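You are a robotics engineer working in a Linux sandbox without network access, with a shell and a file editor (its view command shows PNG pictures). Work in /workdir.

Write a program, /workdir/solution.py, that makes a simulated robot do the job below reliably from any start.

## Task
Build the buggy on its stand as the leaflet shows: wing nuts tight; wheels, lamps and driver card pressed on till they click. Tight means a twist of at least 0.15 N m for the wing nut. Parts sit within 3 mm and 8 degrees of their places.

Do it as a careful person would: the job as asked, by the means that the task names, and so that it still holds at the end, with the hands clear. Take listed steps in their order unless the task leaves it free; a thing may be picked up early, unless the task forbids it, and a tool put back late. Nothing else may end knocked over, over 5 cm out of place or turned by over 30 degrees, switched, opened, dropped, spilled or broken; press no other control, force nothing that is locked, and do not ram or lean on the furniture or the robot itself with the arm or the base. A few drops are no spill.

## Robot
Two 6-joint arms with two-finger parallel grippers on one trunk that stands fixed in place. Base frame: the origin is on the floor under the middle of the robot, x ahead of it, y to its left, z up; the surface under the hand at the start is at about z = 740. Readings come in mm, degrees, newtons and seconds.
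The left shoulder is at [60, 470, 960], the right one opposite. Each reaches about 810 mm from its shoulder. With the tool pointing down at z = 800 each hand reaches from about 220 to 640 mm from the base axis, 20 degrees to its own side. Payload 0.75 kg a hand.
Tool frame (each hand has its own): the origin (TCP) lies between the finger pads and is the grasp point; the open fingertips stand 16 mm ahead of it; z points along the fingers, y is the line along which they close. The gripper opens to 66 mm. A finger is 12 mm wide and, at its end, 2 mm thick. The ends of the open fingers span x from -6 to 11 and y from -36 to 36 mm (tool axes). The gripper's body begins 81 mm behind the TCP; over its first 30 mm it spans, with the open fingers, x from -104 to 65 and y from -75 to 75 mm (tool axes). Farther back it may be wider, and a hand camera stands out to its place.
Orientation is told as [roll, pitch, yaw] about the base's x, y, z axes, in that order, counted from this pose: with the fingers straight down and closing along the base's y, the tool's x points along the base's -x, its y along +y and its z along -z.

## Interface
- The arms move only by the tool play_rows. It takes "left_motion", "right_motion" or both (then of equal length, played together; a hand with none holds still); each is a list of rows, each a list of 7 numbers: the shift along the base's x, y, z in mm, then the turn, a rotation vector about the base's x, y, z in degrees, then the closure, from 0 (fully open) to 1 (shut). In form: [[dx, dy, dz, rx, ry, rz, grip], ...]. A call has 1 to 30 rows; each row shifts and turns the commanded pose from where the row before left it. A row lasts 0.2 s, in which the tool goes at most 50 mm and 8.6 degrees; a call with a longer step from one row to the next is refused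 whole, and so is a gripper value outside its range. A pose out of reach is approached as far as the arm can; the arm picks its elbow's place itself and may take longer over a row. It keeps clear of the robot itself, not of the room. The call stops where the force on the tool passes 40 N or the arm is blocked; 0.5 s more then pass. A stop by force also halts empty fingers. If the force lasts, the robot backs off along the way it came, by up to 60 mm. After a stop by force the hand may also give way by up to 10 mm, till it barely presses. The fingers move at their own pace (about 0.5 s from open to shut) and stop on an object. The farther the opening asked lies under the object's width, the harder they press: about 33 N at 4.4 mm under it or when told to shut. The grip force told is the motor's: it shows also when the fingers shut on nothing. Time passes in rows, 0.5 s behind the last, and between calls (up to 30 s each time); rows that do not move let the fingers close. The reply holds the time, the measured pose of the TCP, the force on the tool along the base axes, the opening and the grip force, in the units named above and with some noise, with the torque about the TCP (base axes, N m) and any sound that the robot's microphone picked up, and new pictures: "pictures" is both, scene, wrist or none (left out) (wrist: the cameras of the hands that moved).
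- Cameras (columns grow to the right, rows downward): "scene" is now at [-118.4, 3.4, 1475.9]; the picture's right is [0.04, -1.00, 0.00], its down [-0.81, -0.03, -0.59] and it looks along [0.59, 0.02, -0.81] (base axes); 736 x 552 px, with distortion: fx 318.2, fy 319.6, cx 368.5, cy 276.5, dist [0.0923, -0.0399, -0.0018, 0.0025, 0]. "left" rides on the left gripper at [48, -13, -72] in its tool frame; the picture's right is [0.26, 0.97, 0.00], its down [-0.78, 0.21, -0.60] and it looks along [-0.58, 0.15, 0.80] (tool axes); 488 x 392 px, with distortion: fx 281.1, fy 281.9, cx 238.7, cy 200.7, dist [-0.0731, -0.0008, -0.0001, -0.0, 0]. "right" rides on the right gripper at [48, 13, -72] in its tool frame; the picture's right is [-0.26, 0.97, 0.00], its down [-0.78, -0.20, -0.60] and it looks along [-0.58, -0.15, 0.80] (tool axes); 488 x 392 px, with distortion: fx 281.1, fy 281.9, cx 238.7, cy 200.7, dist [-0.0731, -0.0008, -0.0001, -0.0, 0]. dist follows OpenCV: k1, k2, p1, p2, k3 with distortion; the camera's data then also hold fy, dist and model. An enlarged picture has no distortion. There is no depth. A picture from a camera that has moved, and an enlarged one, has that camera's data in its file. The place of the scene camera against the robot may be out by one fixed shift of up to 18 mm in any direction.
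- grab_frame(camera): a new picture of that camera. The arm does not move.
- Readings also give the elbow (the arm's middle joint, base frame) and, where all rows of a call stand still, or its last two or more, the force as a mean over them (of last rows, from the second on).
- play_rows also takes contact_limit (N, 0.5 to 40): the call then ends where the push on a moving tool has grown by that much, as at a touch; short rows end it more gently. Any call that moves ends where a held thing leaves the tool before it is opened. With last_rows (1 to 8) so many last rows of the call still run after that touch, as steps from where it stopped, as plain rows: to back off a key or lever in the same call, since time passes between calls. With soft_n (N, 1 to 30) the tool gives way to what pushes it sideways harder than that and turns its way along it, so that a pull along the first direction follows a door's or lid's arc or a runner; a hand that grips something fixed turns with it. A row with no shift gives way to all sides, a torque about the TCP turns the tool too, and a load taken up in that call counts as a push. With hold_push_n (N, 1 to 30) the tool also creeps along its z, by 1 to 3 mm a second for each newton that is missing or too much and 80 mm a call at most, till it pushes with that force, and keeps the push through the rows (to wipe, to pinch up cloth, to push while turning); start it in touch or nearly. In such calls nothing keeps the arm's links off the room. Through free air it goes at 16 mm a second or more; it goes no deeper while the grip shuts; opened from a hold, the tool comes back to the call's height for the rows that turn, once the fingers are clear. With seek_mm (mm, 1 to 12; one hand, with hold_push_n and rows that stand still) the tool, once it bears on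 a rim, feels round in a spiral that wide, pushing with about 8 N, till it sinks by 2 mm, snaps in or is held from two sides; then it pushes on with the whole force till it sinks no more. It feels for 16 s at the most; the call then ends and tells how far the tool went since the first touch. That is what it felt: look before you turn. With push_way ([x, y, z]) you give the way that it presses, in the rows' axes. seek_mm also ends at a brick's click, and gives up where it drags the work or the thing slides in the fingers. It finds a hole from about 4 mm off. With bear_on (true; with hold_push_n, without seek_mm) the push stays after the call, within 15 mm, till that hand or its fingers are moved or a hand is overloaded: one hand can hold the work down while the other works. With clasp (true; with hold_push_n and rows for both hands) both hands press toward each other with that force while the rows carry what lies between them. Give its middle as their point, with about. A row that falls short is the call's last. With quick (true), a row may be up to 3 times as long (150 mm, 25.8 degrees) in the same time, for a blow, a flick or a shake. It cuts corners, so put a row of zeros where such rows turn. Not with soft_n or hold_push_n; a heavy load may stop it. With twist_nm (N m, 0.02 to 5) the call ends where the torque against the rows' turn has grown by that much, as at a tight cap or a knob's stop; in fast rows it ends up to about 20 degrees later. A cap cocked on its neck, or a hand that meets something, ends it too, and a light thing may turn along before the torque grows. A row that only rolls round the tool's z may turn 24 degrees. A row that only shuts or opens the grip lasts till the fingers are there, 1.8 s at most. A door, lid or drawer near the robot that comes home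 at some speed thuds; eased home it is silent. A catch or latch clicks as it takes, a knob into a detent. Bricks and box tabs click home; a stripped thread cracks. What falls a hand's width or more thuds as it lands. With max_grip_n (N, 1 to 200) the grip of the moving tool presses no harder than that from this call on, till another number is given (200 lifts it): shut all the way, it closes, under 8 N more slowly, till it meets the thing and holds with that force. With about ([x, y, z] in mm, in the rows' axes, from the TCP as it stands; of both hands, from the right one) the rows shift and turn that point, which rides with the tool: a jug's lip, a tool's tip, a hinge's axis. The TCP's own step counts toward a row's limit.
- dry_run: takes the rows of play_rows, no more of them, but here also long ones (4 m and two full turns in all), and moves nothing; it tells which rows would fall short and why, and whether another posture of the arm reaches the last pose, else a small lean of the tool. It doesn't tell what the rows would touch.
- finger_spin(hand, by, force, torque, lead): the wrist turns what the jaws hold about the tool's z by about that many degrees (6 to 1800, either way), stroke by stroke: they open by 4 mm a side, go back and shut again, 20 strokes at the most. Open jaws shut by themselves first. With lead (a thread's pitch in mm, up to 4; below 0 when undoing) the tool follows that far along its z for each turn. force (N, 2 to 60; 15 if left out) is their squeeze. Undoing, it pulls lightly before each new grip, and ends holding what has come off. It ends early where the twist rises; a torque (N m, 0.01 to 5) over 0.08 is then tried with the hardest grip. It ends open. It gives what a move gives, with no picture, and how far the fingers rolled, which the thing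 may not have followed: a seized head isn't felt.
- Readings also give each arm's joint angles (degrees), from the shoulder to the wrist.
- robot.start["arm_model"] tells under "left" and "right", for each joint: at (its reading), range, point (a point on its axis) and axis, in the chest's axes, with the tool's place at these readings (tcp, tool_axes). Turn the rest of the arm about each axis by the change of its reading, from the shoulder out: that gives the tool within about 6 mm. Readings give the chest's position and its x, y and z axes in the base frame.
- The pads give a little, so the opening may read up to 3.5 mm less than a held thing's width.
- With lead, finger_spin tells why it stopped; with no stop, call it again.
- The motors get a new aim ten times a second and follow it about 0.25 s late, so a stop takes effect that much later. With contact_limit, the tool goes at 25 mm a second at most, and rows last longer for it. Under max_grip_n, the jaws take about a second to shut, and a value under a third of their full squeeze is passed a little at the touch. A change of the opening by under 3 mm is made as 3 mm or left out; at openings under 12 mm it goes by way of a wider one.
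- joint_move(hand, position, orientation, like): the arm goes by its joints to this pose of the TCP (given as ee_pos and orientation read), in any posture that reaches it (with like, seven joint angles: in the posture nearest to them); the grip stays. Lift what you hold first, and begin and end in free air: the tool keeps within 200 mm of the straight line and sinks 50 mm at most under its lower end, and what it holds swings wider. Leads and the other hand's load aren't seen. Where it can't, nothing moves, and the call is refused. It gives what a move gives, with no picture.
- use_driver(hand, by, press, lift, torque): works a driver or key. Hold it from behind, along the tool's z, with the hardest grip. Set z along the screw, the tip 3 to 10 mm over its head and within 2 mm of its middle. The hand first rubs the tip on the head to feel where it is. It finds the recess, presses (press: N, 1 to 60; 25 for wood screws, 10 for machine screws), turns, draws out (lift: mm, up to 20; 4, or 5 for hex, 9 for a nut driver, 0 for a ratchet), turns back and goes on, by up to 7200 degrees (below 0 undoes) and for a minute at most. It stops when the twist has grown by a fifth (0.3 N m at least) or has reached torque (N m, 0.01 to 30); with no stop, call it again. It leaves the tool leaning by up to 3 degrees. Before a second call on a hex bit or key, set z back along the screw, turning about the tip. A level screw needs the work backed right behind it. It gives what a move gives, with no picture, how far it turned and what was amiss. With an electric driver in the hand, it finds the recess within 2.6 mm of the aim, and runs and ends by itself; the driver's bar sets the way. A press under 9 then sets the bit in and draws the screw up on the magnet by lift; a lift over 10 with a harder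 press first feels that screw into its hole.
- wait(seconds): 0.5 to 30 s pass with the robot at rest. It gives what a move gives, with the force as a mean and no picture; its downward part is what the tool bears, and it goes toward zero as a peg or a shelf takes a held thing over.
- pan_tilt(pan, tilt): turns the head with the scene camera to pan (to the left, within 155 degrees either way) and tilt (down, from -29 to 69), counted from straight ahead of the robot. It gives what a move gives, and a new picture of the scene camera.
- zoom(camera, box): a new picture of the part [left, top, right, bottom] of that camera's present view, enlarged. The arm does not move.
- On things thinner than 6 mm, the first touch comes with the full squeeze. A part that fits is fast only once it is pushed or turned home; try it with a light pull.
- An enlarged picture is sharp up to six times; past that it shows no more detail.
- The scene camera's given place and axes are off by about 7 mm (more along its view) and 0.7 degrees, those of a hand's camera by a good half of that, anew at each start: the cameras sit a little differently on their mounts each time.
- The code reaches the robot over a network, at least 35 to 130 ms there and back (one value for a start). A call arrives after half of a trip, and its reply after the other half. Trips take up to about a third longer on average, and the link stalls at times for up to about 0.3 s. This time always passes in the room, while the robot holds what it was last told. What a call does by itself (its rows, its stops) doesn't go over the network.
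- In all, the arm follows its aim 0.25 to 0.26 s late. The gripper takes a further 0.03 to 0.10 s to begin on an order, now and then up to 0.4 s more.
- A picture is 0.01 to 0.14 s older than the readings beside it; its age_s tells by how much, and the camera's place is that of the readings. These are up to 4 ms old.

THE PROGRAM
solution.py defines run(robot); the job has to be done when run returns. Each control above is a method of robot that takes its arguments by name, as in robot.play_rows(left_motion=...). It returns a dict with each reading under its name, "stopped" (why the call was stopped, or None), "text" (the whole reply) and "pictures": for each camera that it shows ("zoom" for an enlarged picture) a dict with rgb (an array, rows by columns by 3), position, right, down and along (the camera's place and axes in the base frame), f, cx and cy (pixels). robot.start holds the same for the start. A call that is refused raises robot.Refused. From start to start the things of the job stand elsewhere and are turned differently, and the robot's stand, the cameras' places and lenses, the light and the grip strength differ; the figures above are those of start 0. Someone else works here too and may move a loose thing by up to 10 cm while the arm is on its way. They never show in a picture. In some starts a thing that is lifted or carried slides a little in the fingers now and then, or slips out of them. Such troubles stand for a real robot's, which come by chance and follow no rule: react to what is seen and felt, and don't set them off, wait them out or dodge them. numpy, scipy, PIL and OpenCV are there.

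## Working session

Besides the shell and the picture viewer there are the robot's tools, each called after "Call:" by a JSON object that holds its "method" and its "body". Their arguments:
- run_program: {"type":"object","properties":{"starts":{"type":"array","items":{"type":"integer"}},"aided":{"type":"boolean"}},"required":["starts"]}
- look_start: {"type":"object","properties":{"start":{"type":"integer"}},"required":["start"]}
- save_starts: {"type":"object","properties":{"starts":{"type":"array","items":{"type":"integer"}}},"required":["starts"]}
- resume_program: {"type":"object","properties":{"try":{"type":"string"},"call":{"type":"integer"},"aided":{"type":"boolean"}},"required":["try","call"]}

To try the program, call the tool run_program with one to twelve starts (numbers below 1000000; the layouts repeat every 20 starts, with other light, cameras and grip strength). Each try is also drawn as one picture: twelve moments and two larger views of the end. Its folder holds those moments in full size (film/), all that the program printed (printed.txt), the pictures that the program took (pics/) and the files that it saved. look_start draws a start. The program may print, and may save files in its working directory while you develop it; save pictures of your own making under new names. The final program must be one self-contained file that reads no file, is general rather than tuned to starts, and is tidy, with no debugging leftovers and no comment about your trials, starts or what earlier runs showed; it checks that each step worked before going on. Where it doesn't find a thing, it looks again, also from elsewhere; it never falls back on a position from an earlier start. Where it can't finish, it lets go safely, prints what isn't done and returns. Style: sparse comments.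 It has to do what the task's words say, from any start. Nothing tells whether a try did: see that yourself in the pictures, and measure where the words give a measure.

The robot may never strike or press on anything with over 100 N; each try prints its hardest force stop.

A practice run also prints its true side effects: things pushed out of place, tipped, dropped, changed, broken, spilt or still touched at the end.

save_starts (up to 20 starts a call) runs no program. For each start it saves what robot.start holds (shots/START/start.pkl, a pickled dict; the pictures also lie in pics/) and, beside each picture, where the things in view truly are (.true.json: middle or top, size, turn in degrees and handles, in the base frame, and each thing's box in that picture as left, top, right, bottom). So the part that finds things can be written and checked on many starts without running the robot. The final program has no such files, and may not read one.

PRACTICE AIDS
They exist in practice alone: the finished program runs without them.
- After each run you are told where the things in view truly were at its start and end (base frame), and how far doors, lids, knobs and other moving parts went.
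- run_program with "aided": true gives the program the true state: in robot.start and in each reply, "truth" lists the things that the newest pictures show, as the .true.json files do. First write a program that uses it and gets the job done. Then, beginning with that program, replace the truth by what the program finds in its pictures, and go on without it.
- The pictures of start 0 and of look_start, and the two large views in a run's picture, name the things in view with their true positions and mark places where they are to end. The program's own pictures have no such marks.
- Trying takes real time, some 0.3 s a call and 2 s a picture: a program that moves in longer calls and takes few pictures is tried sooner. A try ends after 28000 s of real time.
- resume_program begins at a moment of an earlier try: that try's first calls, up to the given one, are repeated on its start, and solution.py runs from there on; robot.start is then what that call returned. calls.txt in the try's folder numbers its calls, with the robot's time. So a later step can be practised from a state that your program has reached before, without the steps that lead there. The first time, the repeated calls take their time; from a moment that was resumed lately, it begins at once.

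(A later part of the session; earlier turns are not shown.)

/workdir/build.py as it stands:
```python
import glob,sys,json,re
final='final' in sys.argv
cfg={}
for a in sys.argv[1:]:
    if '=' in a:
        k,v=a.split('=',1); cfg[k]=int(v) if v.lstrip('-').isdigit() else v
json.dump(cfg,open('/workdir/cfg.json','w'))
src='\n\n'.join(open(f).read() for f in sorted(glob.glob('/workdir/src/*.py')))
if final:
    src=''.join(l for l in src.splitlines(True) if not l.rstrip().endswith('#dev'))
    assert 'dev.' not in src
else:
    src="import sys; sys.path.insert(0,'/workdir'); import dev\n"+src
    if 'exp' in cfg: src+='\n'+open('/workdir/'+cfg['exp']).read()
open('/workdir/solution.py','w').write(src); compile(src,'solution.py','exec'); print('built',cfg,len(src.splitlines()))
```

```bash
cd /workdir; python build.py final; wc solution.py; sed -n 1,420p solution.py
```

```text
built {} 2687
  2687  17720 131497 solution.py
import math

import cv2
import numpy as np
from scipy.optimize import linprog, nnls
from scipy.spatial.transform import Rotation

X, Y, Z = np.eye(3)
RAD = math.pi / 180
DOWN = np.diag([-1.0, 1.0, -1.0])


def vec(*a):
    return np.array(a, float)


def norm(v):
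    return float(np.linalg.norm(v))


def unit(v):
    return v / max(norm(v), 1e-12)


def rot(v):
    return cv2.Rodrigues(np.asarray(v, float) * RAD)[0]


def rotvec(R):
    v = vec(R[2, 1] - R[1, 2], R[0, 2] - R[2, 0], R[1, 0] - R[0, 1])
    a = math.atan2(norm(v), R[0, 0] + R[1, 1] + R[2, 2] - 1)
    return unit(v) * a / RAD if a < 3 else Rotation.from_matrix(R).as_rotvec(degrees=True)


def angle(a, b):
    return math.degrees(math.acos(min(1.0, max(-1.0, float(unit(a) @ unit(b))))))


def pose(p=(0, 0, 0), R=None):
    T = np.eye(4)
    T[:3, 3] = p
    if R is not None:
        T[:3, :3] = R
    return T


def inv(T):
    return pose(-T[:3, :3].T @ T[:3, 3], T[:3, :3].T)


def apply(T, P):
    return np.asarray(P, float) @ T[:3, :3].T + T[:3, 3]


def shifted(T, d):
    return pose(T[:3, 3] + d, T[:3, :3])


def motion(d, about):
    """Rigid motion by shift d[:3] and turn d[3:] about a point."""
    R = rot(d[3:])
    return pose(about + d[:3] - R @ about, R)


def between(A, B, about=None):
    """The shift and turn that take pose A to pose B."""
    about = A[:3, 3] if about is None else about
    M = B @ inv(A)
    return np.r_[apply(M, about) - about, rotvec(M[:3, :3])]


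def spread(shift, turn, R=np.eye(3)):
    """Square root of a pose covariance, from deviations along the axes of R."""
    L = np.zeros((6, 6))
    L[:3, :3] = R * (np.ones(3) * shift)
    L[3:, 3:] = R * (np.ones(3) * turn)
    return L


# ---------------------------------------------------------------- solids

class Solid:
    """A convex solid lofted through rings of points."""

    def __init__(self, rings, colour, curved=False, trust=1.0):
        V = np.array(rings, float)
        K, N = V.shape[:2]
        self.points, self.colour, self.trust = V.reshape(-1, 3), vec(*colour), trust
        self.centre = (self.points.min(0) + self.points.max(0)) / 2
        self.radius = np.linalg.norm(self.points - self.centre, axis=1).max()
        W = np.roll(V, -1, 1)
        n = np.cross(W[1:] - V[:-1], V[1:] - W[:-1]).reshape(-1, 3)
        on = np.r_[V[:-1].reshape(-1, 3), V[0, :1], V[-1, :1]]
        n = np.r_[n, [np.cross(V[k], W[k]).sum(0) for k in (0, -1)]]
        n /= np.linalg.norm(n, axis=1)[:, None]
        n *= np.sign(((on - self.points.mean(0)) * n).sum(1))[:, None]
        self.n, self.d = n, (n * on).sum(1)
        side = np.arange((K - 1) * N).reshape(K - 1, N)
        caps = np.full((1, N), (K - 1) * N)
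        self.a = np.r_[V.reshape(-1, 3), V[:-1].reshape(-1, 3)]
        self.b = np.r_[W.reshape(-1, 3), V[1:].reshape(-1, 3)]
        self.n1 = n[np.r_[np.r_[caps, side].ravel(), side.ravel()]]
        self.n2 = n[np.r_[np.r_[side, caps + 1].ravel(), np.roll(side, 1, 1).ravel()]]
        self.smooth = np.full(len(self.a), curved)
        self.smooth[:N] = self.smooth[(K - 1) * N:K * N] = False


AXES = {'x': [2, 0, 1], 'y': [0, 2, 1], 'z': [0, 1, 2]}


def prism(outline, lo, hi, colour, axis='z', **kw):
    return Solid([np.c_[outline, np.full(len(outline), h)][:, AXES[axis]] for h in (lo, hi)], colour, **kw)


def box(x0, x1, y0, y1, z0, z1, colour, **kw):
    return prism([(x0, y0), (x1, y0), (x1, y1), (x0, y1)], z0, z1, colour, **kw)


def lathe(at, profile, colour, axis='z', sides=20, **kw):
    t = np.arange(sides) * 2 * math.pi / sides
    grow = 2 / (1 + math.cos(math.pi / sides))
    rings = [np.c_[at[0] + grow * r * np.cos(t), at[1] + grow * r * np.sin(t), np.full(sides, h)] for r, h in profile]
    return Solid([ring[:, AXES[axis]] for ring in rings], colour, curved=True, **kw)


def rod(at, r, lo, hi, colour, axis='z', **kw):
    return lathe(at, [(r, lo), (r, hi)], colour, axis, **kw)


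def skin(solid, gap):
    """Points all over a solid that has two rings."""
    low, high = np.split(solid.points, 2)
    points = []
    for t in np.linspace(0, 1, int(np.linalg.norm(high - low, axis=1).max() / gap) + 2):
        ring = low + (high - low) * t
        for size in np.linspace(1, 0, int(solid.radius / 2 / gap) + 2 if t in (0, 1) else 1):
            loop = ring.mean(0) + (ring - ring.mean(0)) * size
            for a, b in zip(loop, np.roll(loop, -1, 0)):
                points.append(np.linspace(a, b, int(norm(b - a) / gap) + 1, endpoint=False))
    points = np.concatenate(points)
    return points[np.unique(np.rint(points / gap * 3), axis=0, return_index=True)[1]]


class Shape:
    """Convex solids, and lines drawn on level ground, in one frame. Spikes are small balls along what is thin."""

    def __init__(self, solids, lines=(), shiny=False, spikes=()):
        self.solids, self.shiny, self.spikes = solids, shiny, np.reshape(spikes, (-1, 4))
        self.centres = np.array([s.centre for s in solids])
        self.radii = np.array([s.radius for s in solids])
        self.points = np.concatenate([s.points for s in solids])
        self.los, self.his = [np.array([f(s.points, 0) for s in solids]) for f in (np.min, np.max)]
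        self.lo, self.hi = self.los.min(0), self.his.max(0)
        self.centre = (self.lo + self.hi) / 2
        self.radius = np.linalg.norm(self.points - self.centre, axis=1).max()
        cols = [np.concatenate([getattr(s, k) for s in solids]) for k in ('a', 'b', 'n1', 'n2', 'smooth')]
        cols.append(np.concatenate([np.full(len(s.a), s.trust) for s in solids]))
        cols.append(np.zeros(len(cols[0]), bool))
        if len(lines):
            L, m = np.array(lines, float), len(lines)
            up = np.tile(Z, (m, 1))
            more = [L[:, 0], L[:, 1], up, up, np.zeros(m, bool), np.ones(m), np.ones(m, bool)]
            cols = [np.concatenate(c) for c in zip(cols, more)]
        a, b = cols[:2]
        cuts = np.ceil(np.linalg.norm(b - a, axis=1) / 16 + 1e-9).astype(int) * (cols[5] > 0)
        i = np.repeat(np.arange(len(a)), cuts)
        k = np.arange(len(i)) - np.repeat(np.cumsum(cuts) - cuts, cuts)
        step = (b - a)[i] / cuts[i, None]
        self.source, self.span = i, np.c_[k, k + 1] / cuts[i, None]
        self.a, self.b = a[i] + step * k[:, None], a[i] + step * (k[:, None] + 1)
        self.n1, self.n2, self.smooth, self.trust, self.line = [c[i] for c in cols[2:]]


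def cast(things, origin, rays, shade=0.34):
    """Distance, shaded colour and index of the first thing that each unit ray meets."""
    dist = np.full(len(rays), np.inf)
    colour = np.full((len(rays), 3), 128.0)
    who = np.full(len(rays), -1)
    for k, (shape, T) in enumerate(things):
        R = T[:3, :3]
        o, D = (origin - T[:3, 3]) @ R, rays @ R
        c = shape.centre - o
        near = np.nonzero(c @ c - np.maximum(D @ c, 0) ** 2 < shape.radius ** 2)[0]
        if not len(near):
            continue
        C = shape.centres - o
        close = (C * C).sum(1) - np.maximum(D[near] @ C.T, 0) ** 2 < shape.radii ** 2
        for j in np.nonzero(close.any(0))[0]:
            s, i = shape.solids[j], near[close[:, j]]
            slope = D[i] @ s.n.T
            slope[slope == 0] = 1e-12
            t = (s.d - s.n @ o) / slope
            entry = np.where(slope < 0, t, -np.inf)
            face = entry.argmax(1)
            t_in = entry[np.arange(len(i)), face]
            hit = (t_in < np.where(slope > 0, t, np.inf).min(1)) & (t_in > 0) & (t_in < dist[i])
            i = i[hit]
            dist[i], who[i] = t_in[hit], k
            colour[i] = s.colour * (1 - shade + shade * np.maximum(s.n[face[hit]] @ R[2], 0))[:, None]
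    return dist, colour, who


# ---------------------------------------------------------------- vision

# Brightness counts for less than hue, so that shadows make weak edges.
TONE = np.array([[0.29, 0.29, 0.29], [0.71, 0.0, -0.71], [-0.41, 0.82, -0.41]])
BLACK = 14.0


def camera_pose(pic):
    u, _, vt = np.linalg.svd(np.array([pic['right'], pic['down'], pic['along']], float).T)
    return pose(pic['position'], u @ vt)


class View:
    """A picture without distortion, and the pose T of its camera."""

    def __init__(self, pic, T=None):
        rgb = np.ascontiguousarray(pic['rgb'])
        self.h, self.w = rgb.shape[:2]
        self.f, self.c = float(pic['f']), vec(pic['cx'], pic['cy'])
        self.valid = np.ones((self.h, self.w), np.uint8)
        if pic.get('dist') is not None:
            K = np.array([[self.f, 0, self.c[0]], [0, pic.get('fy', self.f), self.c[1]], [0, 0, 1]])
            new = np.array([[self.f, 0, self.c[0]], [0, self.f, self.c[1]], [0, 0, 1]])
            maps = cv2.initUndistortRectifyMap(K, vec(*pic['dist']), None, new, (self.w, self.h), cv2.CV_32FC1)
            rgb = cv2.remap(rgb, *maps, cv2.INTER_CUBIC, borderMode=cv2.BORDER_REPLICATE)
            self.valid = cv2.remap(self.valid, *maps, cv2.INTER_NEAREST)
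        self.rgb = rgb
        self.smooth = cv2.GaussianBlur(rgb.astype(np.float32), (0, 0), 0.8)
        self.T = camera_pose(pic) if T is None else T

    def project(self, P):
        Q = (np.asarray(P, float) - self.T[:3, 3]) @ self.T[:3, :3]
        return Q[..., :2] * self.f / np.maximum(Q[..., 2:], 1e-3) + self.c, Q[..., 2]

    def rays(self, uv):
        D = np.c_[(np.atleast_2d(uv) - self.c) / self.f, np.ones(len(np.atleast_2d(uv)))]
        return D / np.linalg.norm(D, axis=1)[:, None] @ self.T[:3, :3].T

    def on_level(self, uv, z):
        D = self.rays(uv)
        return self.T[:3, 3] + D * ((z - self.T[2, 3]) / D[:, 2])[:, None]

    def inside(self, uv, margin=0):
        return ((uv >= margin) & (uv <= vec(self.w, self.h) - 1 - margin)).all(-1)

    def sample(self, uv):
        uv = np.asarray(uv, np.float32)
        return cv2.remap(self.smooth, uv[..., 0], uv[..., 1], cv2.INTER_LINEAR, borderMode=cv2.BORDER_REPLICATE)


class Edges:
    """Visible edge points of the movers in a view, and how well each fits at every sideways offset."""

    def __init__(self, view, movers, others, reach, count):
        self.view, self.n = view, 0
        eye = view.T[:3, 3]
        rows = []
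        for k, (s, T) in enumerate(movers):
            to = apply(inv(T), eye) - s.a
            f1, f2 = (to * s.n1).sum(1) > 0, (to * s.n2).sum(1) > 0
            i = np.nonzero(np.where(s.smooth, f1 != f2, f1 | f2))[0]
            rows.append(np.c_[apply(T, s.a[i]), apply(T, s.b[i]), s.trust[i], s.line[i], np.full(len(i), k), i])
        E = np.concatenate(rows)
        (ua, za), (ub, zb) = view.project(E[:, :3]), view.project(E[:, 3:6])
        keep = (za > 15) & (zb > 15) & (view.inside(ua) | view.inside(ub) | view.inside((ua + ub) / 2))
        E, along = E[keep], (ub - ua)[keep]
        length = np.linalg.norm(along, axis=1)
        share = length * np.where(E[:, 7], 0.5, 1.0)
        if share.sum() < 30:
            return
        ends = np.cumsum(share)
        gap = max(2.5, ends[-1] / (2 * count))
        at = np.arange(gap / 2, ends[-1], gap)
        i = np.searchsorted(ends, at)
        part = 1 - (ends[i] - at) / share[i]
        E, tangent = E[i], along[i] / length[i, None]
        P = E[:, :3] + (E[:, 3:6] - E[:, :3]) * part[:, None]
        uv, depth = view.project(P)
        normal = tangent[:, ::-1] * (1, -1)
        line = E[:, 7] > 0
        off = np.where(line, 3.0, 1.3)[:, None] * normal
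        dist, colour, who = cast(movers + others, eye, view.rays(np.r_[uv, uv - off, uv + off]))
        n = len(P)
        tone = np.log(colour + BLACK) @ TONE.T
        expect = tone[2 * n:] - tone[n:2 * n]
        strength = np.linalg.norm(expect, axis=1)
        own = (who[n:2 * n] == E[:, 8]) | (who[2 * n:] == E[:, 8])
        shiny = np.array([s.shiny for s, _ in movers])[E[:, 8].astype(int)]
        keep = view.inside(uv, 3) & own & (dist[:n] > np.linalg.norm(P - eye, axis=1) - 0.4)
        keep &= np.where(line, (strength < 0.05) & (depth < 2.2 * view.f), (strength > 0.1) | shiny)
        keep[keep] = view.valid[uv[keep, 1].astype(int), uv[keep, 0].astype(int)] > 0
        self.n = int(keep.sum())
        if not self.n:
            return
        self.P, self.uv, self.normal, self.line = P[keep], uv[keep], normal[keep], line[keep]
        self.owner, self.edge, self.part = E[keep, 8].astype(int), E[keep, 9].astype(int), part[keep]
        self.reach = reach
        self.shiny = shiny[keep]
        strength[keep] = np.where(self.shiny, np.where(who[n:2 * n] == who[2 * n:], 0.4, 0.55)[keep], strength[keep])
        self.weight = E[keep, 6] * np.where(self.line, 0.8, np.minimum(1, strength[keep] / 0.55) ** 2)
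        self.rate(tangent[keep], expect[keep], strength[keep], depth[keep])

    def rate(self, tangent, expect, strength, depth):
        steps = np.arange(-self.reach - 4, self.reach + 5)
        grid = self.uv[:, None] + steps[:, None] * self.normal[:, None]
        rgb = sum(self.view.sample(grid + t * tangent[:, None]) for t in (-1.5, 0, 1.5)) / 3 + BLACK
        way = expect / np.maximum(strength, 1e-6)[:, None]
        log = np.log(rgb)
        jump = (log[:, 6:-2] - log[:, 2:-6]) @ TONE.T
        good = np.einsum('nsc,nc->ns', jump, way)
        size = np.linalg.norm(jump, axis=2) + 1e-6
        score = np.minimum(1, np.maximum(good, 0) / np.clip(0.45 * strength, 0.1, 0.5)[:, None]) * (good / size) ** 2
        mix = (way @ TONE)[:, None] / (rgb[:, 6:-2] + rgb[:, 2:-6])
        d = rgb[:, 2:] - rgb[:, :-2]
        left, mid, right = [(d[:, 2 + j:d.shape[1] - 4 + j] * mix).sum(2) for j in range(3)]
        if self.shiny.any():
            # Bare metal may look bright or dark.
            score[self.shiny] = np.minimum(1, size[self.shiny] / 0.4)
            slope = np.linalg.norm((d / (rgb[:, 2:] + rgb[:, :-2]) ** 0.5)[self.shiny] @ TONE.T, axis=2)
            left[self.shiny], mid[self.shiny], right[self.shiny] = [slope[:, 2 + j:slope.shape[1] - 4 + j] for j in range(3)]
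        if self.line.any():
            grey = log[self.line] @ vec(0.45, 0.4, 0.15)
            m = grey.shape[1]
            wide = (self.view.f / depth[self.line] > 3)[:, None]
            rise = np.where(wide, grey[:, 4:-4] - np.maximum(grey[:, :-8], grey[:, 8:]),
                            grey[:, 4:-4] - np.maximum(grey[:, 2:-6], grey[:, 6:-2]))
            score[self.line] = np.clip((rise - 0.008) / 0.04, 0, 1)
            left[self.line], mid[self.line], right[self.line] = [grey[:, 3 + j:m - 5 + j] for j in range(3)]
        peak = (mid >= left) & (mid > right) & self.view.inside(grid[:, 4:-4], 1)
        self.score = np.where(peak, score, 0).astype(np.float32)
        self.offset = steps[4:-4] + np.clip(0.5 * (right - left) / np.maximum(2 * mid - left - right, 1e-9), -0.5, 0.5)

    def slopes(self):
        """Sideways picture motion of each point, in pixels for a shift along the world's axes."""
        v = self.view
        Q = (self.P - v.T[:3, 3]) @ v.T[:3, :3]
        return np.c_[self.normal, -(self.normal * Q[:, :2]).sum(1) / Q[:, 2]] * (v.f / Q[:, 2:]) @ v.T[:3, :3].T

    def jacobian(self, about):
        g = self.slopes()
        return np.c_[g, np.cross(self.P - about, g) * RAD]


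def search(score, weight, J, start, rng):
    """The best of many guesses z (in prior deviations) for edges that move by J (z - start)."""
    reach = score.shape[1] // 2
    rows = np.arange(len(J))[:, None] * (2 * reach + 3)
    scale = np.sqrt((J ** 2).sum(1) @ weight / weight.sum())
    best, size = start[None], np.eye(6)
    _, sv, vt = np.linalg.svd(J * np.sqrt(weight / weight.sum())[:, None], full_matrices=False)
    for blur, guesses in ((max(scale / 4, 1.5), 1500), (max(scale / 8, 1.2), 900), (max(scale / 16, 1.0), 900), (1.0, 600)):
        k = np.exp(-0.5 * (np.arange(-reach, reach + 1)[:, None] - np.arange(-reach, reach + 1)) ** 2 / blur ** 2)
        soft = np.minimum(score @ k.astype(np.float32), 1)
        soft = np.pad((soft - soft.mean(1, keepdims=True)) * weight[:, None].astype(np.float32), ((0, 0), (1, 1))).ravel()
        for _ in range(2):
            z = np.r_[best, best[rng.integers(len(best), size=guesses)] + rng.normal(size=(guesses, 6)) @ size]
            at = np.clip(np.rint(J @ (z - start).T), -reach - 1, reach + 1).astype(int) + reach + 1
            value = soft[rows + at].sum(0) / weight.sum() - 0.004 * (z ** 2).sum(1)
            best = z[np.argsort(-value)[:12]]
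            size = np.minimum(0.7, 0.8 * blur / np.maximum(sv, 1e-9))[:, None] * vt
    return best[0]


class Fit:
    def __init__(self, M, quality=0.0, points=0, cov=None):
        self.M, self.quality, self.points, self.cov = M, quality, points, cov


def track(view, movers, others, about, prior, count=500, z=np.zeros(6), more=()):
    """The motion M of the movers that best lays their edges on the view, and on `more` pairs of a view and movers.

    The prior is the root of a covariance.
    """
    rng = np.random.default_rng(0)
    fit = Fit(np.eye(4), cov=prior @ prior.T)
    for stage in range(3):
        d = prior @ z
        M = motion(d, about)
        reach = 6
        if stage == 0:
            eye = view.T[:3, 3]
            far = max(40.0, min(norm(apply(T, s.centre) - eye) for s, T in movers))
            arm = min(max(norm(apply(T, s.centre) - about) + s.radius for s, T in movers), far)
            sway = np.abs(prior[:3]).max() + np.abs(prior[3:]).max() * RAD * arm
            reach = int(np.clip(3 * sway * view.f / far, 8, 90))
        found = [Edges(v, [(s, M @ T) for s, T in things], others, reach, count) for v, things in [(view, movers), *more]]
        found = [e for e in found if e.n]
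        if sum(e.n for e in found) < 12:
            return fit
        J = np.concatenate([e.jacobian(about + d[:3]) for e in found]) @ prior
        score, offset, weight = [np.concatenate([getattr(e, k) for e in found]) for k in ('score', 'offset', 'weight')]
        start = z.copy()
        if stage == 0:
            z = search(score, weight, J, start, rng)
        rows = np.arange(len(J))
        for width in ((3.0, 2.0, 1.5), (2.5, 1.5, 1.0, 1.0), (1.2, 0.9, 0.8))[stage]:
            miss = offset - (J @ (z - start))[:, None]
            pull = score * np.exp(-0.5 * (miss / width) ** 2)
            pick = pull.argmax(1)
            w = pull[rows, pick] * weight
            # Errors of neighbouring points are alike, so many points count as few.
            w = w * min(1.0, 60 / max(w.sum(), 1e-6)) / 0.6 ** 2
            H = J.T @ (J * w[:, None]) + np.eye(6)
            z = z + np.linalg.solve(H, J.T @ (w * miss[rows, pick]) - z)
        met = (score * np.exp(-0.5 * (miss / 1.5) ** 2)).max(1)
        fit = Fit(motion(prior @ z, about), float(met @ weight / weight.sum()), float(weight.sum()),
                  prior @ np.linalg.inv(H) @ prior.T)
    return fit


# ---------------------------------------------------------------- the kit
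# Lengths are in mm. The world frame is the board's: origin on the middle of the mat, x away from the robot.

BLUE, TAN, DARK, TYRE, RED = (65, 100, 150), (190, 170, 120), (58, 58, 64), (48, 46, 46), (130, 36, 42)
YELLOW, STEEL, WHITE, TEAL = (218, 172, 38), (125, 128, 133), (210, 208, 202), (64, 136, 141)
GREEN, AMBER, GREY, HOLE = (55, 120, 75), (215, 118, 30), (92, 92, 98), (18, 20, 24)
GOLD, PINK, TABLE, GRIPPER = (225, 185, 70), (130, 100, 112), (122, 122, 124), (40, 40, 43)
MAT, GRID, TABLE_Z, MAT_HEIGHT = vec(170, 420), 20, -9.0, 749.0
```

```bash
cd /workdir; cat src/82_screw.py; awk '$1>=384 && $1<=425' runs/047_start59/log.txt | grep -vE " (look|key|load|chassis|part) " | cut -c1-200
```

```text
# ---------------------------------------------------------------- wing nuts

class Spanner:
    """Turns a wing nut with the fingers as an open fork, which leans no more than the arm's reach demands."""
    GAP, OPEN, END, SLACK, SWING, TWIST, PITCH = 16.0, 21.0, 160.0, 44.0, 25.0, 0.32, 0.75

    def __init__(self, cell, seat):
        self.cell, self.seat, self.nut, self.idle = cell, seat, seat.part, [0.13, 0.13]
        for self.lean in range(55):
            for self.arm in cell.arms:
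                towards = self.foot - apply(inv(self.arm.board), vec(60, 470 * self.arm.side, 960))
                self.R = about_z(math.atan2(towards[1], towards[0]) / RAD) @ about_y(-self.lean) @ DOWN
                if inverse(self.arm.side, self.arm.board @ self.at(90, 0, self.SWING))[1] < 594:
                    return
        raise Trouble(f'the {seat.name} is out of reach')

    @property
    def foot(self):
        return (self.cell.chassis @ self.seat.T)[:3, 3]

    @property
    def height(self):
        return self.nut.T[2, 3] - self.foot[2]

    @property
    def rolled(self):
        x = self.R.T @ self.arm.tool[:3, 0]
        return math.atan2(x[1], x[0]) / RAD

    @property
    def twist(self):
        """The wrist's torque, with its friction."""
        return float(-self.arm.moment @ self.arm.read[:3, 2])

    @property
    def over_bar(self):
        """How high the lowest corner of the fingertips is over the clamp bar."""
        corners = [TIP + vec(x, y, 0) for x in (-5, 5) for y in (-9.5, 9.5)]
        return apply(self.arm.tool, corners)[:, 2].min() - self.foot[2]

    def at(self, roll, lift=0.0, swing=0.0):
        """The tool's pose with the middle of the fingertips on the stud."""
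        R = about_z(-swing) @ self.R @ about_z(roll)
        up = max(5.5 + 0.7 * np.clip(self.height, 0, 6), 3 + 10.3 * math.sin(self.lean * RAD))
        return pose(self.foot + Z * (up + lift) - R @ TIP, R)

    def wings(self, swing=0.0):
        """The least roll at which the fork lies along the wings."""
        u = (about_z(-swing) @ self.R).T @ self.nut.T[:3, 0]
        return (math.atan2(u[1], u[0]) / RAD + self.END) % 180 - self.END

    def measure(self):
        cell, arm, nut = self.cell, self.arm, self.nut
        if norm(between(self.at(self.rolled), arm.tool)[:2]) > 16:
            arm.glide(self.at(self.rolled, 18))
        view, fits = arm.look(), []
        stud = (follow_chassis(cell, arm, view) @ self.seat.T)[:2, 3]
        for turn in (0, 30, -30, 60, -60, 90):
            T = pose((*stud, nut.T[2, 3]), about_z(turn + math.atan2(nut.T[1, 0], nut.T[0, 0]) / RAD))
            fit = track(view, [(NUT.shape, T)], cell.things(nut) + arm.body(), T[:3, 3], spread((0.7, 0.7, 1.5), (1.5, 1.5, 12)), 300)
            fits.append((fit.quality * (fit.points > 40), turn, fit.M @ T))
            if fits[-1][0] > 0.62:
                break
        quality, turn, T = max(fits)
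        dev.note('nut', (inv(cell.chassis) @ T)[:3, 3], 'turned', between(nut.T, T)[5], 'tilt', angle(T[:3, 2], Z), quality, len(fits), 'height', self.height)  #dev
        dev.snap(view, [(NUT.shape, T)], cell.things(nut) + arm.body(), 'nut')  #dev
        if quality < 0.45:
            raise Trouble(f'the {self.seat.name} is not seen on its stud')
        # The turns that it has made tell its height better than one picture does.
        nut.T = pose((*T[:2, 3], nut.T[2, 3] + np.clip(0.3 * (T[2, 3] - nut.T[2, 3]), -0.4, 0.25)), T[:3, :3])

    def engage(self, roll, lift, swing):
        """Lowers the fork over the nut."""
        arm = self.arm
        if abs(roll - self.rolled) > 25:
            arm.roll(roll - self.rolled)
        play = arm.play.x.copy()
        for _ in range(2):
            arm.glide(self.at(roll, 15, swing), self.at(roll, lift + 1.5, swing), pace=6)
            dev.note('came', between(self.at(roll, lift, swing), arm.tool)[:3])  #dev
            if arm.settle(self.at(roll, lift, swing), Z, 1.6) < 2.8:
                arm.closure = 1 - self.GAP / WIDE
                return
            # Moves that were blocked tell nothing of the joints.
            arm.play.x = play.copy()
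            arm.rise(self.foot[2] + max(self.height, 0) + 19)
            arm.look()
        raise Trouble(f'the fingers do not get round the {self.seat.name}')

    def release(self, roll, swing, turned, loaded):
        """Lifts the fork off the nut, makes it ready for the next stroke and looks at the nut."""
        arm = self.arm
        arm.closure = 1 - self.OPEN / WIDE
        if loaded:
            arm.grip(self.OPEN)
        arm.follow([arm.joints(self.at(roll - 7 * k, h, swing)) for k, h in enumerate((0, 1, 5, 11, 16), 1)], free=False)
        turned = max(0, turned - self.SLACK)
        self.nut.T = self.nut.T @ pose(-Z * self.PITCH * turned / 360, about_z(-turned))
        arm.sync()
        arm.rise(self.foot[2] + max(self.height, 0) + 19)
        arm.roll(self.wings() - self.rolled)
        self.measure()

    def stroke(self):
        """Runs the nut down as far as the wrist goes. Returns whether it has begun to bear."""
        arm, start = self.arm, self.wings()
        self.engage(start, 1, 0)
        dev.note('engaged', between(self.at(start, 1), arm.tool))  #dev
        stopped = arm.spin(min(self.END - start, 222), self.foot, twist_nm=0.11)
        dev.note('rolled', start, self.rolled, 'off', between(self.at(self.rolled, 1), arm.tool)[:3], 'w', arm.opening, 'twist', self.twist, 'over', self.over_bar)  #dev
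        if not stopped and self.height > 2:
            self.idle.append(self.twist)
        self.release(self.rolled, 0, self.rolled - start, stopped or arm.opening > self.GAP + 0.6)
        return bool(stopped) and self.height < 3

    def clinch(self):
        """Swings the hand about the stud, bearing down so that the chassis keeps on its stand. Returns the twist."""
        arm, start = self.arm, self.wings(-self.SWING)
        roll = start + self.SLACK - 17
        self.engage(roll, 6, -self.SWING)
        arm.creep(-Z * 4.5)
        for swing in np.linspace(-self.SWING, self.SWING, 7)[1:]:
            stopped = arm.glide(self.at(roll, (-swing - self.SWING) / 12, swing), free=False)
            twist = self.twist - max(0.12, np.median(self.idle))
            dev.note('swing', swing, 'twist', twist, 'idle', np.median(self.idle), 'off', between(self.at(roll, 0, swing), arm.tool), 'F', arm.force, 'w', arm.opening, 'over', self.over_bar)  #dev
            if twist > self.TWIST or stopped:
                break
        # Fingers that rub on the bar feel more twist than the nut gets.
        twist = twist if self.over_bar > 0 else min(twist, self.TWIST)
        self.release(roll, swing, roll - start + swing + self.SWING, True)
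        return twist

    def tighten(self):
        arm, bearing = self.arm, False
        arm.closure = 1 - self.OPEN / WIDE
        arm.travel(self.at(self.wings(), 20))
        dev.note('spanner', arm.name, 'lean', self.lean)  #dev
        self.measure()
        for _ in range(30):
            twist = self.clinch() if bearing else 0
            if twist > self.TWIST and self.height < 3:
                dev.note('TIGHT', twist, self.height)  #dev
                return
            bearing = twist > 0.12 or self.stroke()
        raise Trouble(f'the {self.seat.name} does not come tight')
385 582s engaged [-0.7 0.6 -2.2 -0.0 0.3 0.2]
386 592s STOP stopped in row 23 (left hand): the torque grew by the amount asked; the commanded pose is now the measured one
388 594s rolled -133.08 37.13 off [0.6 -0.1 2.5] w 16.60 twist 0.09 over 6.96
392 597s nut [55.0 0.4 28.5] turned -0.51 tilt 0.05 0.71 1 height 0.09
394 601s came [5.9 -2.7 30.9]
399 606s STOP stopped in row 1 (left hand): the force on the tool passed its limit at 40 N (the readings are from after the stop); the commanded pose is now the measured one
402 608s STOP stopped in row 1 (left hand): the force on the tool passed its limit at 40 N (the readings are from after the stop); the commanded pose is now the measured one
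406 612s STOP stopped in row 6 (left hand): the force on the tool passed its limit at 40 N (the readings are from after the stop); the commanded pose is now the measured one
408 613s came [5.2 -0.4 36.3]
409 615s STOP stopped in row 4 (left hand): the force on the tool passed its limit at 40 N (the readings are from after the stop); the commanded pose is now the measured one
413 619s STOP stopped in row 2 (left hand): the force on the tool passed its limit at 40 N (the readings are from after the stop); the commanded pose is now the measured one
418 625s STOP stopped in row 2 (left hand): the force on the tool passed its limit at 40 N (the readings are from after the stop); the commanded pose is now the measured one
421 626s TROUBLE the fingers do not get round the rear wing nut
```

```bash
cd /workdir; cat src/70_arm.py
```

```text
# ---------------------------------------------------------------- the arms

class Trouble(Exception):
    """A step cannot go on as it was planned."""


class Bearings:
    """A Kalman filter for the board's pose and for what each arm's readings miss."""
    # Offsets of the joints, shift and tilt of the tool, sag, shift of the shoulder.
    ARM = np.r_[1.2, 0.9, 1.0, 3, 2.2, 2.5, 0.7, 0.7, 1.5, 0.45, 0.6, 0.5, 0.4, 0.7, 0.3, 2, 2, 2]
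    DRIFT = vec(0.5, 0.5, 0.5, 0.15, 0.15, 0.15)

    def __init__(self, board):
        self.start, self.x = board, np.zeros(54)
        self.P = np.diag(np.r_[10, 10, 6, 0.5, 0.5, 1, self.ARM, self.DRIFT, self.ARM, self.DRIFT] ** 2)

    def own(self, side):
        return np.arange(24) + (6 if side > 0 else 30)

    def board(self, x=None):
        return motion((self.x if x is None else x)[:6], self.start[:3, 3]) @ self.start

    def tool(self, side, q, x=None):
        """The true tool pose on the board at these joint readings."""
        e = (self.x if x is None else x)[self.own(side)]
        upper, fore = math.sin((q[1] + CROOK) * RAD), math.sin((q[1] + q[2]) * RAD)
        sag = np.r_[0, e[12] * (upper + 0.6 * fore - 1), e[13] * (fore - 0.9), e[14] * forward(side, q)[1][2, 3:5] / RAD / HAND, 0]
        T = shifted(forward(side, q + e[:6] + sag)[0], e[15:18]) @ pose(e[6:9], rot(e[9:12]))
        return inv(self.board(x)) @ motion(e[18:], T[:3, 3]) @ T

    def drift(self, side, way):
        """Forgets the local part of an arm's error as its joints travel."""
        i, keep = self.own(side)[18:], math.exp(-way / 30)
        self.x[i] *= keep
        self.P[i] *= keep
        self.P[:, i] *= keep
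        self.P[i, i] += (1 - keep ** 2) * self.DRIFT ** 2

    def jolt(self, shift):
        self.P[[0, 1, 5], [0, 1, 5]] += vec(shift, shift, shift / 5) ** 2

    def shift(self, board):
        self.x[:6] = between(self.start, board)
        self.jolt(3)

    def doubt(self, side, q, about):
        """How the tool's pose about a point depends on the state, and its covariance."""
        T, H = self.tool(side, q), np.zeros((6, 54))
        for i in np.r_[:6, self.own(side)]:
            H[:, i] = between(T, self.tool(side, q, self.x + 0.01 * np.eye(54)[i]), about) / 0.01
        return H, H @ self.P @ H.T

    def learn(self, side, q, about, T, after):
        """Takes in that the tool is at T, with the covariance `after` about a point."""
        start = self.x
        for _ in range(3):
            H, before = self.doubt(side, q, about)
            gain = self.P @ H.T @ np.linalg.inv(before)
            last, self.x = self.x, start + gain @ (between(self.tool(side, q), T, about) + H @ (self.x - start))
            if abs(self.x - last).max() < 0.1:
                break
        self.P += gain @ (after - before) @ gain.T


class Play:
    """Each joint rests anywhere within its band round its aim less its lead; both are learnt as the arm moves."""
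    SCATTER = vec(0.06, 0.14, 0.12, 0.05, 0.06, 0.1)

    def __init__(self, side):
        self.side, self.x = side, vec(0, 0, 0, 0, 0, 0, 0.31, 0.76, 0.45, 0.1, 0.1, 0.3)
        self.P = np.diag(vec(0.08, 0.25, 0.15, 0.08, 0.1, 0.1, 0.06, 0.15, 0.1, 0.04, 0.04, 0.08) ** 2)

    @property
    def band(self):
        return np.maximum(self.x[6:], (0.27, 0.4, 0.25, 0.05, 0.05, 0.1))

    def lead(self, q):
        upper, fore = math.sin((q[1] + CROOK) * RAD), math.sin((q[1] + q[2]) * RAD)
        return self.x[:6] - vec(0, 0.83 * upper + 0.5 * fore, 0.52 * fore, 0, 0, 0)

    def rest(self, q, aim):
        middle = aim - self.lead(q)
        return np.clip(q, middle - self.band, middle + self.band)

    def aims(self, q, aim, path):
        """The aims that lead the joints from q through a path."""
        found = []
        for goal in path:
            share = np.clip((goal - q) / self.SCATTER, -1, 1)
            band = np.clip(np.sign(share) * (aim - q - self.lead(q)), self.band, self.band + 0.35)
            aim = goal + (aim - q) * (1 - abs(share)) + self.lead(goal) * abs(share) + band * share
            q = self.rest(q, aim)
            found.append(aim)
        return found

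    def learn(self, before, aims, after):
        q, way, gone, edge = before, np.zeros(6), np.zeros(6), aims[-1].copy()
        for aim in aims:
            step = self.rest(q, aim) - q
            moved = abs(step) > 1e-6
            gone = np.where(step * way < 0, 0, gone) + abs(step)
            q, way, edge = q + step, np.where(moved, np.sign(step), way), np.where(moved, aim, edge)
        self.P[:6, :6] += np.diag(self.SCATTER ** 2) * min(1.5, 0.03 + 0.04 * norm((after - before)[:5]))
        i = np.nonzero(gone > 2 * self.SCATTER)[0]
        H = np.c_[np.eye(6), np.diag(way)][i]
        # The arm's own solution for a pose is a little off in its turn.
        S = 0.18 * np.linalg.pinv(forward(self.side, after)[1], 1e-3)[i, 3:]
        C = np.linalg.inv(H @ self.P @ H.T + S @ S.T + np.diag(self.SCATTER[i] ** 2))
        miss = (edge - after - self.lead(after) - way * self.band)[i]
        gain = self.P @ H.T @ C / max(1, miss @ C @ miss / 20)
        self.x += gain @ miss
        self.P -= gain @ H @ self.P


def line(A, B, pace, turn=6.0):
    """Poses from A to B, in steps of no more than `pace` mm and `turn` degrees."""
    d = between(A, B)
    n = int(max(norm(d[:3]) / pace, norm(d[3:]) / turn)) + 1
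    return [motion(d * (k + 1) / n, A[:3, 3]) @ A for k in range(n)]


class Arm:
    """One arm with its gripper and camera. Tool poses are true poses on the board unless they are readings or aims."""

    def __init__(self, cell, name, side, first):
        self.cell, self.name, self.side, self.play = cell, name, side, Play(side)
        self.aim = self.q = self.part = self.grasp = self.taken = self.braced = None
        self.closure, self.told, self.width, self.synced, self.parked = 0.0, 0.0, 0.0, False, False
        self.hear(first)
        pic = first['pictures'][name]
        self.frame, self.mount = pic['rgb'].shape[1::-1], inv(self.read) @ camera_pose(pic)

    def hear(self, reply):
        angles = Rotation.from_euler('xyz', reply[self.name + '_orientation'], degrees=True)
        self.read = pose(reply[self.name + '_ee_pos'], angles.as_matrix() @ DOWN)
        q = inverse(self.side, self.read)[0]
        if self.q is not None and self.cell.bearings:
            self.cell.bearings.drift(self.side, norm((q - self.q) * (1, 1, 1, 1, 1, 0.3)))
        self.q, self.opening = q, reply[self.name + '_grip_width']
        self.force, self.moment = vec(*reply[self.name + '_contact_force']), vec(*reply[self.name + '_moment'])

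    @property
    def board(self):
        return self.cell.bearings.board()

    @property
    def tool(self):
        return self.cell.bearings.tool(self.side, self.q)

    @property
    def load(self):
        """The pose of the part in the hand."""
        return self.tool @ inv(self.grasp)

    def joints(self, T):
        """The joint readings at which the tool is at T."""
        read = self.board @ T
        for _ in range(3):
            q = inverse(self.side, read)[0]
            read = forward(self.side, q)[0] @ inv(self.cell.bearings.tool(self.side, q)) @ T
        return inverse(self.side, read)[0]

    def body(self, T=None):
        """The hand, and what it holds, as things."""
        T = self.tool if T is None else T
        held = [(self.part.kind.shape, T @ inv(self.grasp))] if self.part else []
        return finger_things(T, max(self.opening, self.width if self.part else 0)) + held

    def send(self, aims, free=True, turn=8.4, wait=0, **options):
        """Plays rows through these aims; the fingers stay as they are for `wait` rows. Returns the reason for a stop."""
        poses = [self.aim]
        for T in aims:
            poses += line(poses[-1], T, 48, turn)
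        for k in range(0, len(poses) - 1, 30):
            piece, before = poses[k:k + 31], self.q
            rows = [[*map(float, between(A, B)), self.told if i < wait else self.closure]
                    for i, (A, B) in enumerate(zip(piece, piece[1:]), k)]
            reply = self.cell.call('play_rows', pictures='none', **{self.name + '_motion': rows}, **options)
            self.aim, self.told, self.parked = piece[-1], rows[-1][6], False
            dev.move(self, before, piece, free, options)  #dev
            if reply['stopped']:
                for arm in self.cell.arms:
                    arm.sync()
            if self.part and (self.opening < self.width - 5.5 or 'left the tool' in str(reply['stopped'])):
                part, self.part = self.part, None
                part.T = settle(part.kind, self.load, self.cell.things(part))[0]
                raise Trouble(f'the {part.kind.name} slipped out of the fingers')
            if reply['stopped']:
                return reply['stopped']
            if free and norm(self.aim[:3, 3] - self.read[:3, 3]) > 45:
                self.synced = False
                self.sync()
                return 'it fell short'
            if free:
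                self.play.learn(before, list(inverse(self.side, np.array(piece[1:]))[0]), self.q)
        return None

    def follow(self, path, aim=None, **options):
        aims = self.play.aims(self.q, inverse(self.side, self.aim)[0] if aim is None else aim, path)
        return self.send([forward(self.side, np.clip(q, *LIMITS.T - vec(2, -2)[:, None]))[0] for q in aims], **options)

    def sync(self):
        """Gives the arm a known aim, near where it stands."""
        if not self.synced:
            self.aim = forward(self.side, self.q + self.play.lead(self.q))[0]
            angles = Rotation.from_matrix(self.aim[:3, :3] @ DOWN).as_euler('xyz', degrees=True)
            place = dict(position=self.aim[:3, 3].tolist(), orientation=angles.tolist())
            self.synced = not self.cell.call('joint_move', hand=self.name, **place)['stopped']

    def glide(self, *goals, pace=12.0, **options):
        """Goes straight through these poses."""
        poses = [self.tool]
        for T in goals:
            poses += line(poses[-1], T, pace)
        return self.follow([self.joints(T) for T in poses[1:]], **options)

    def steps(self, corners):
        path = []
        for a, b in zip(corners, corners[1:]):
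            d = forward(self.side, (a + b) / 2)[1] @ (b - a)
            n = math.ceil(max(norm(d[:3]) / 40, norm(d[3:]) / 7.2, 1e-6))
            path += [a + (b - a) * (k + 1) / n for k in range(n)]
        return path

    def route(self, goal, things):
        """Joint readings from here to a goal, as high over the things as need be."""
        def room(q):
            T = self.cell.bearings.tool(self.side, q)
            least = hand_room(T, max(self.opening, WIDE * (1 - self.closure)), things, 0, 22)
            return clearance(apply(T @ inv(self.grasp), self.part.kind.outline), things, 0, least) if self.part else least

        def raised(q, lift):
            return np.clip(q + vec(0, -lift, 0, 0, lift, 0), *LIMITS.T)

        def way_out(q, here):
            """Where lifting the arm would graze something, the hand first backs off in a straight line."""
            T, found = self.cell.bearings.tool(self.side, q), []
            for way in (None, Z, unit(Z - T[:3, 2]), -T[:3, 2]):
                out = [] if way is None else [np.clip(self.joints(shifted(T, way * d)), *LIMITS.T) for d in (20, 40, 60, 80)]
                found.append((min(map(room, out + [raised((out or [q])[-1], lift) for lift in (2, 4, 6, 9, 12)])), out))
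                if found[-1][0] > min(here - 1, 6):
                    break
            return [q] + max(found, key=lambda f: f[0])[1]

        best, first, last = None, room(self.q), room(goal)
        leave, come = [self.q], [goal]
        for lift in (0, 4, 8, 13, 19, 26):
            if lift == 4:
                leave, come = way_out(self.q, first), way_out(goal, last)[::-1]
            path = self.steps(leave + [raised(leave[-1], lift), raised(come[0], lift)] + come)
            gone = np.cumsum([norm((forward(self.side, b)[1] @ (b - a)) * (1, 1, 1, 2, 2, 2)) for a, b in zip([self.q] + path, path)])
            want = np.minimum(21, np.minimum(first - 1 + 0.2 * gone, last - 1 + 0.2 * (gone[-1] - gone)))
            short = max(w - room(q) for w, q in zip(want, path))
            if best is None or short < best[0] - 1:
                best = short, path
            if short <= 0:
                break
        if best[0] > 5 or len(leave + come) > 2: dev.note('route', best[0], first, last, len(leave), len(come), lift)  #dev
        return best[1]

    def travel(self, T):
        """Goes to a pose in free air, clear of everything on the way."""
        other = self.cell.other(self)
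        if not other.parked and not other.part and other.braced is None:
            other.park()
        self.go(self.joints(T))

    def go(self, goal):
        self.sync()
        other = self.cell.other(self)
        if self.cell.bearings:
            path = self.route(goal, self.cell.obstacles() + other.body() + [(PALM, other.tool)])
        else:
            path = self.steps([self.q, goal])
        before = ([self.q] + path)[-2]
        stopped = self.follow(path[:-1] + [before + (goal - before) * k for k in (0.6, 0.9, 1)], wait=len(path) // 2)
        if stopped:
            raise Trouble(f'the {self.name} arm was stopped: {stopped}')

    def park(self):
        self.go(inverse(self.side, pose((330, 490 * self.side, 1030), DOWN))[0])
        self.parked = True

    def pulls(self, way):
        """Whether pressing that way draws the hand toward its own shoulder, which tends to lift it."""
        return way[1] * self.side > 0.5

    def slant(self, at, way, side=1):
        """A way to come to a point, near `way`, on which none of the three big joints stands still or turns back."""
        out = unit((at - apply(inv(self.board), vec(60, 470 * self.side, 960))) * (1, 1, 0))
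        axes = np.array([-Z, out, side * np.cross(Z, out)])
        shares = axes @ way
        slant = np.where(abs(shares) < 0.4, 0.4, shares) @ axes
        return slant / (slant @ way)

    def onward(self, shift, slant):
        """The nearest to a shift that the arm can make with no big joint turning back from its way along the slant."""
        B = self.tool[:3, :3] @ self.read[:3, :3].T @ np.linalg.inv(np.linalg.inv(forward(self.side, self.q)[1])[:3, :3])
        B = B * np.sign(np.linalg.solve(B, slant))
        return B @ nnls(B, shift)[0]

    def creep(self, *shifts, **options):
        """Shifts the aim without turning it, which the arm follows best."""
        R = self.read[:3, :3] @ self.tool[:3, :3].T
        return self.send([shifted(self.aim, R @ d) for d in shifts], **options)

    def roll(self, degrees, pace=22, **options):
        count = int(abs(degrees) / pace) + 1
        return self.send([self.aim @ pose(R=about_z(degrees * (k + 1) / count)) for k in range(count)], False, 24, **options)

    def spin(self, degrees, point, **options):
        """Rolls the hand by the wrist's joints alone, with the middle of the fingertips kept over a point."""
        path, q, count = [], self.q, int(abs(degrees) / 7.7) + 1
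        for _ in range(count):
            q = q - vec(0, 0, 0, 0, 0, self.side * degrees / count)
            for _ in range(2):
                J = self.board[:3, :2].T @ forward(self.side, q)[1][:3, 3:5]
                q[3:5] += np.linalg.solve(J, (point - apply(self.cell.bearings.tool(self.side, q), TIP))[:2])
            path.append(q)
        # Aims in the middle of their bands keep the big joints still.
        return self.follow(path, self.q + self.play.lead(self.q), free=False, **options)

    def push(self, force, at):
        """Winds the soft joints up so that the hand, which touches something, pushes with that force at a point."""
        if self.braced is None:
            self.braced = inverse(self.side, self.aim)[0]
        R = self.read[:3, :3] @ self.tool[:3, :3].T
        force, lever = R @ force, R @ (at - self.tool[:3, 3])
        J = forward(self.side, self.q)[1]
        torques = (J[:3].T @ force / RAD + J[3:].T @ np.cross(lever, force)) / 1000
        return self.send([forward(self.side, self.braced + np.clip(torques / STIFFNESS, -6, 6))[0]], free=False)

    def relax(self):
        if self.braced is not None:
            aim, self.braced = forward(self.side, self.braced)[0], None
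            self.send([aim], free=False)

    def rise(self, height=70.0):
        """Lifts the hand straight up out of the things."""
        self.relax()
        short = height - apply(self.tool, TIP)[2]
        if short > 0:
            self.glide(shifted(self.tool, Z * short), pace=8)

    def settle(self, T, back, tolerance=1.1):
        """Brings the fingertips, which have come in against `back`, to their place at T. Returns how far off they are."""
        for tries in range(7):
            off = apply(T, TIP) - apply(self.tool, TIP)
            if norm(off) < tolerance * (1 if tries < 4 else 1.6) or tries == 6:
                return norm(off)
            if norm(np.cross(off, back)) < 0.7 * tolerance and off @ back < 0:
                self.creep(-back * norm(off))
            else:
                self.glide(T)

    def grip(self, opening):
        self.closure = float(np.clip(1 - opening / WIDE, 0, 1))
        parked = self.parked
        self.send([self.aim], free=False)
        self.parked = parked

    def picture(self):
        pic = self.cell.call('zoom', camera=self.name, box=[0, 0, *self.frame])['pictures']['zoom']
        return View(pic, self.tool @ self.mount)

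    def calibrate(self, first):
        """Finds where the camera sits on the hand, from the fingers in its first picture and at several openings."""
        pic, about = first['pictures'][self.name], self.mount[:3, 3].copy()
        sights = [(View(pic, self.mount), finger_things(np.eye(4), first[self.name + '_grip_width']))]
        for opening in (16, 30, 42, 54):
            self.grip(opening)
            sights.append((self.picture(), finger_things(np.eye(4), self.opening)))
            sights[-1][0].T = self.mount
        fits = [track(*sights[0], [], about, spread(4, 0.6), z=self.cell.rng.normal(size=6) * k, more=sights[1:]) for k in (0, 1, 1, 1)]
        fit = max(fits, key=lambda f: f.quality)
        dev.note('mount', self.name, between(np.eye(4), fit.M, about), fit.quality)  #dev
        for f in fits: dev.note('   one', between(fit.M, f.M, TIP), f.quality, f.points)  #dev
        if fit.quality > 0.45:
            self.mount = inv(fit.M) @ self.mount

    def square(self, view, fit):
        """The mat's grid looks the same a square farther on. Returns the shift at which the things on the mat fit best."""
        def match(shift):
            things = [(shape, fit.M @ shifted(T, shift)) for shape, T in self.cell.things()[:-1]]
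            other = track(view, things[1:], things[:1] + self.body(), view.T[:3, 3], spread(1.2, 0.2), 300)
            return other.quality * min(1, other.points / 60) - 0.15 * shift.any()

        return max((vec(i, j, 0) * GRID for i in (0, 1, -1) for j in (0, 1, -1)), key=match)

    def look(self):
        """Takes a picture, and learns from the board in it where the hand is."""
        cell, bearings = self.cell, self.cell.bearings
        bearings.drift(self.side, 1.5)
        calm, rng = bearings.P.copy(), np.random.default_rng(0)
        for trial, jolt in enumerate((0, 0, 0, 0, 3, 3, 8, 8, 0, 0, 8)):
            if trial < 2:
                # The first picture may be older than the arm's last move.
                view, best = self.picture(), None
            about, bearings.P = view.T[:3, 3].copy(), calm.copy()
            bearings.jolt(jolt)
            doubt = bearings.doubt(self.side, self.q, about)[1]
            fit = track(view, cell.fixed(), cell.things()[2:] + self.body(), about, np.linalg.cholesky(doubt),
                        z=rng.normal(size=6) * (trial > 1))
            if best is None or fit.quality > best[0].quality + 0.05:
                best = fit, doubt, bearings.P
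            if fit.quality > 0.45 or fit.points < 40:
                break
        fit, doubt, P = best
        dev.note('look', self.name, -between(np.eye(4), fit.M, about), np.sqrt(np.diag(doubt)), fit.quality, fit.points, trial)  #dev
        view.sure = fit.quality > 0.33 and fit.points >= 40
        bearings.P = P if view.sure else calm
        if view.sure:
            shift = self.square(view, fit) if norm(apply(fit.M, about) - about) > 4 else np.zeros(3)
            if shift.any(): dev.note('SQUARE', shift)  #dev
            fit.M = fit.M @ pose(shift)
            bearings.jolt(norm(shift))
            bearings.learn(self.side, self.q, about, inv(fit.M) @ self.tool, fit.cov)
            view.T = self.tool @ self.mount
        return view
```

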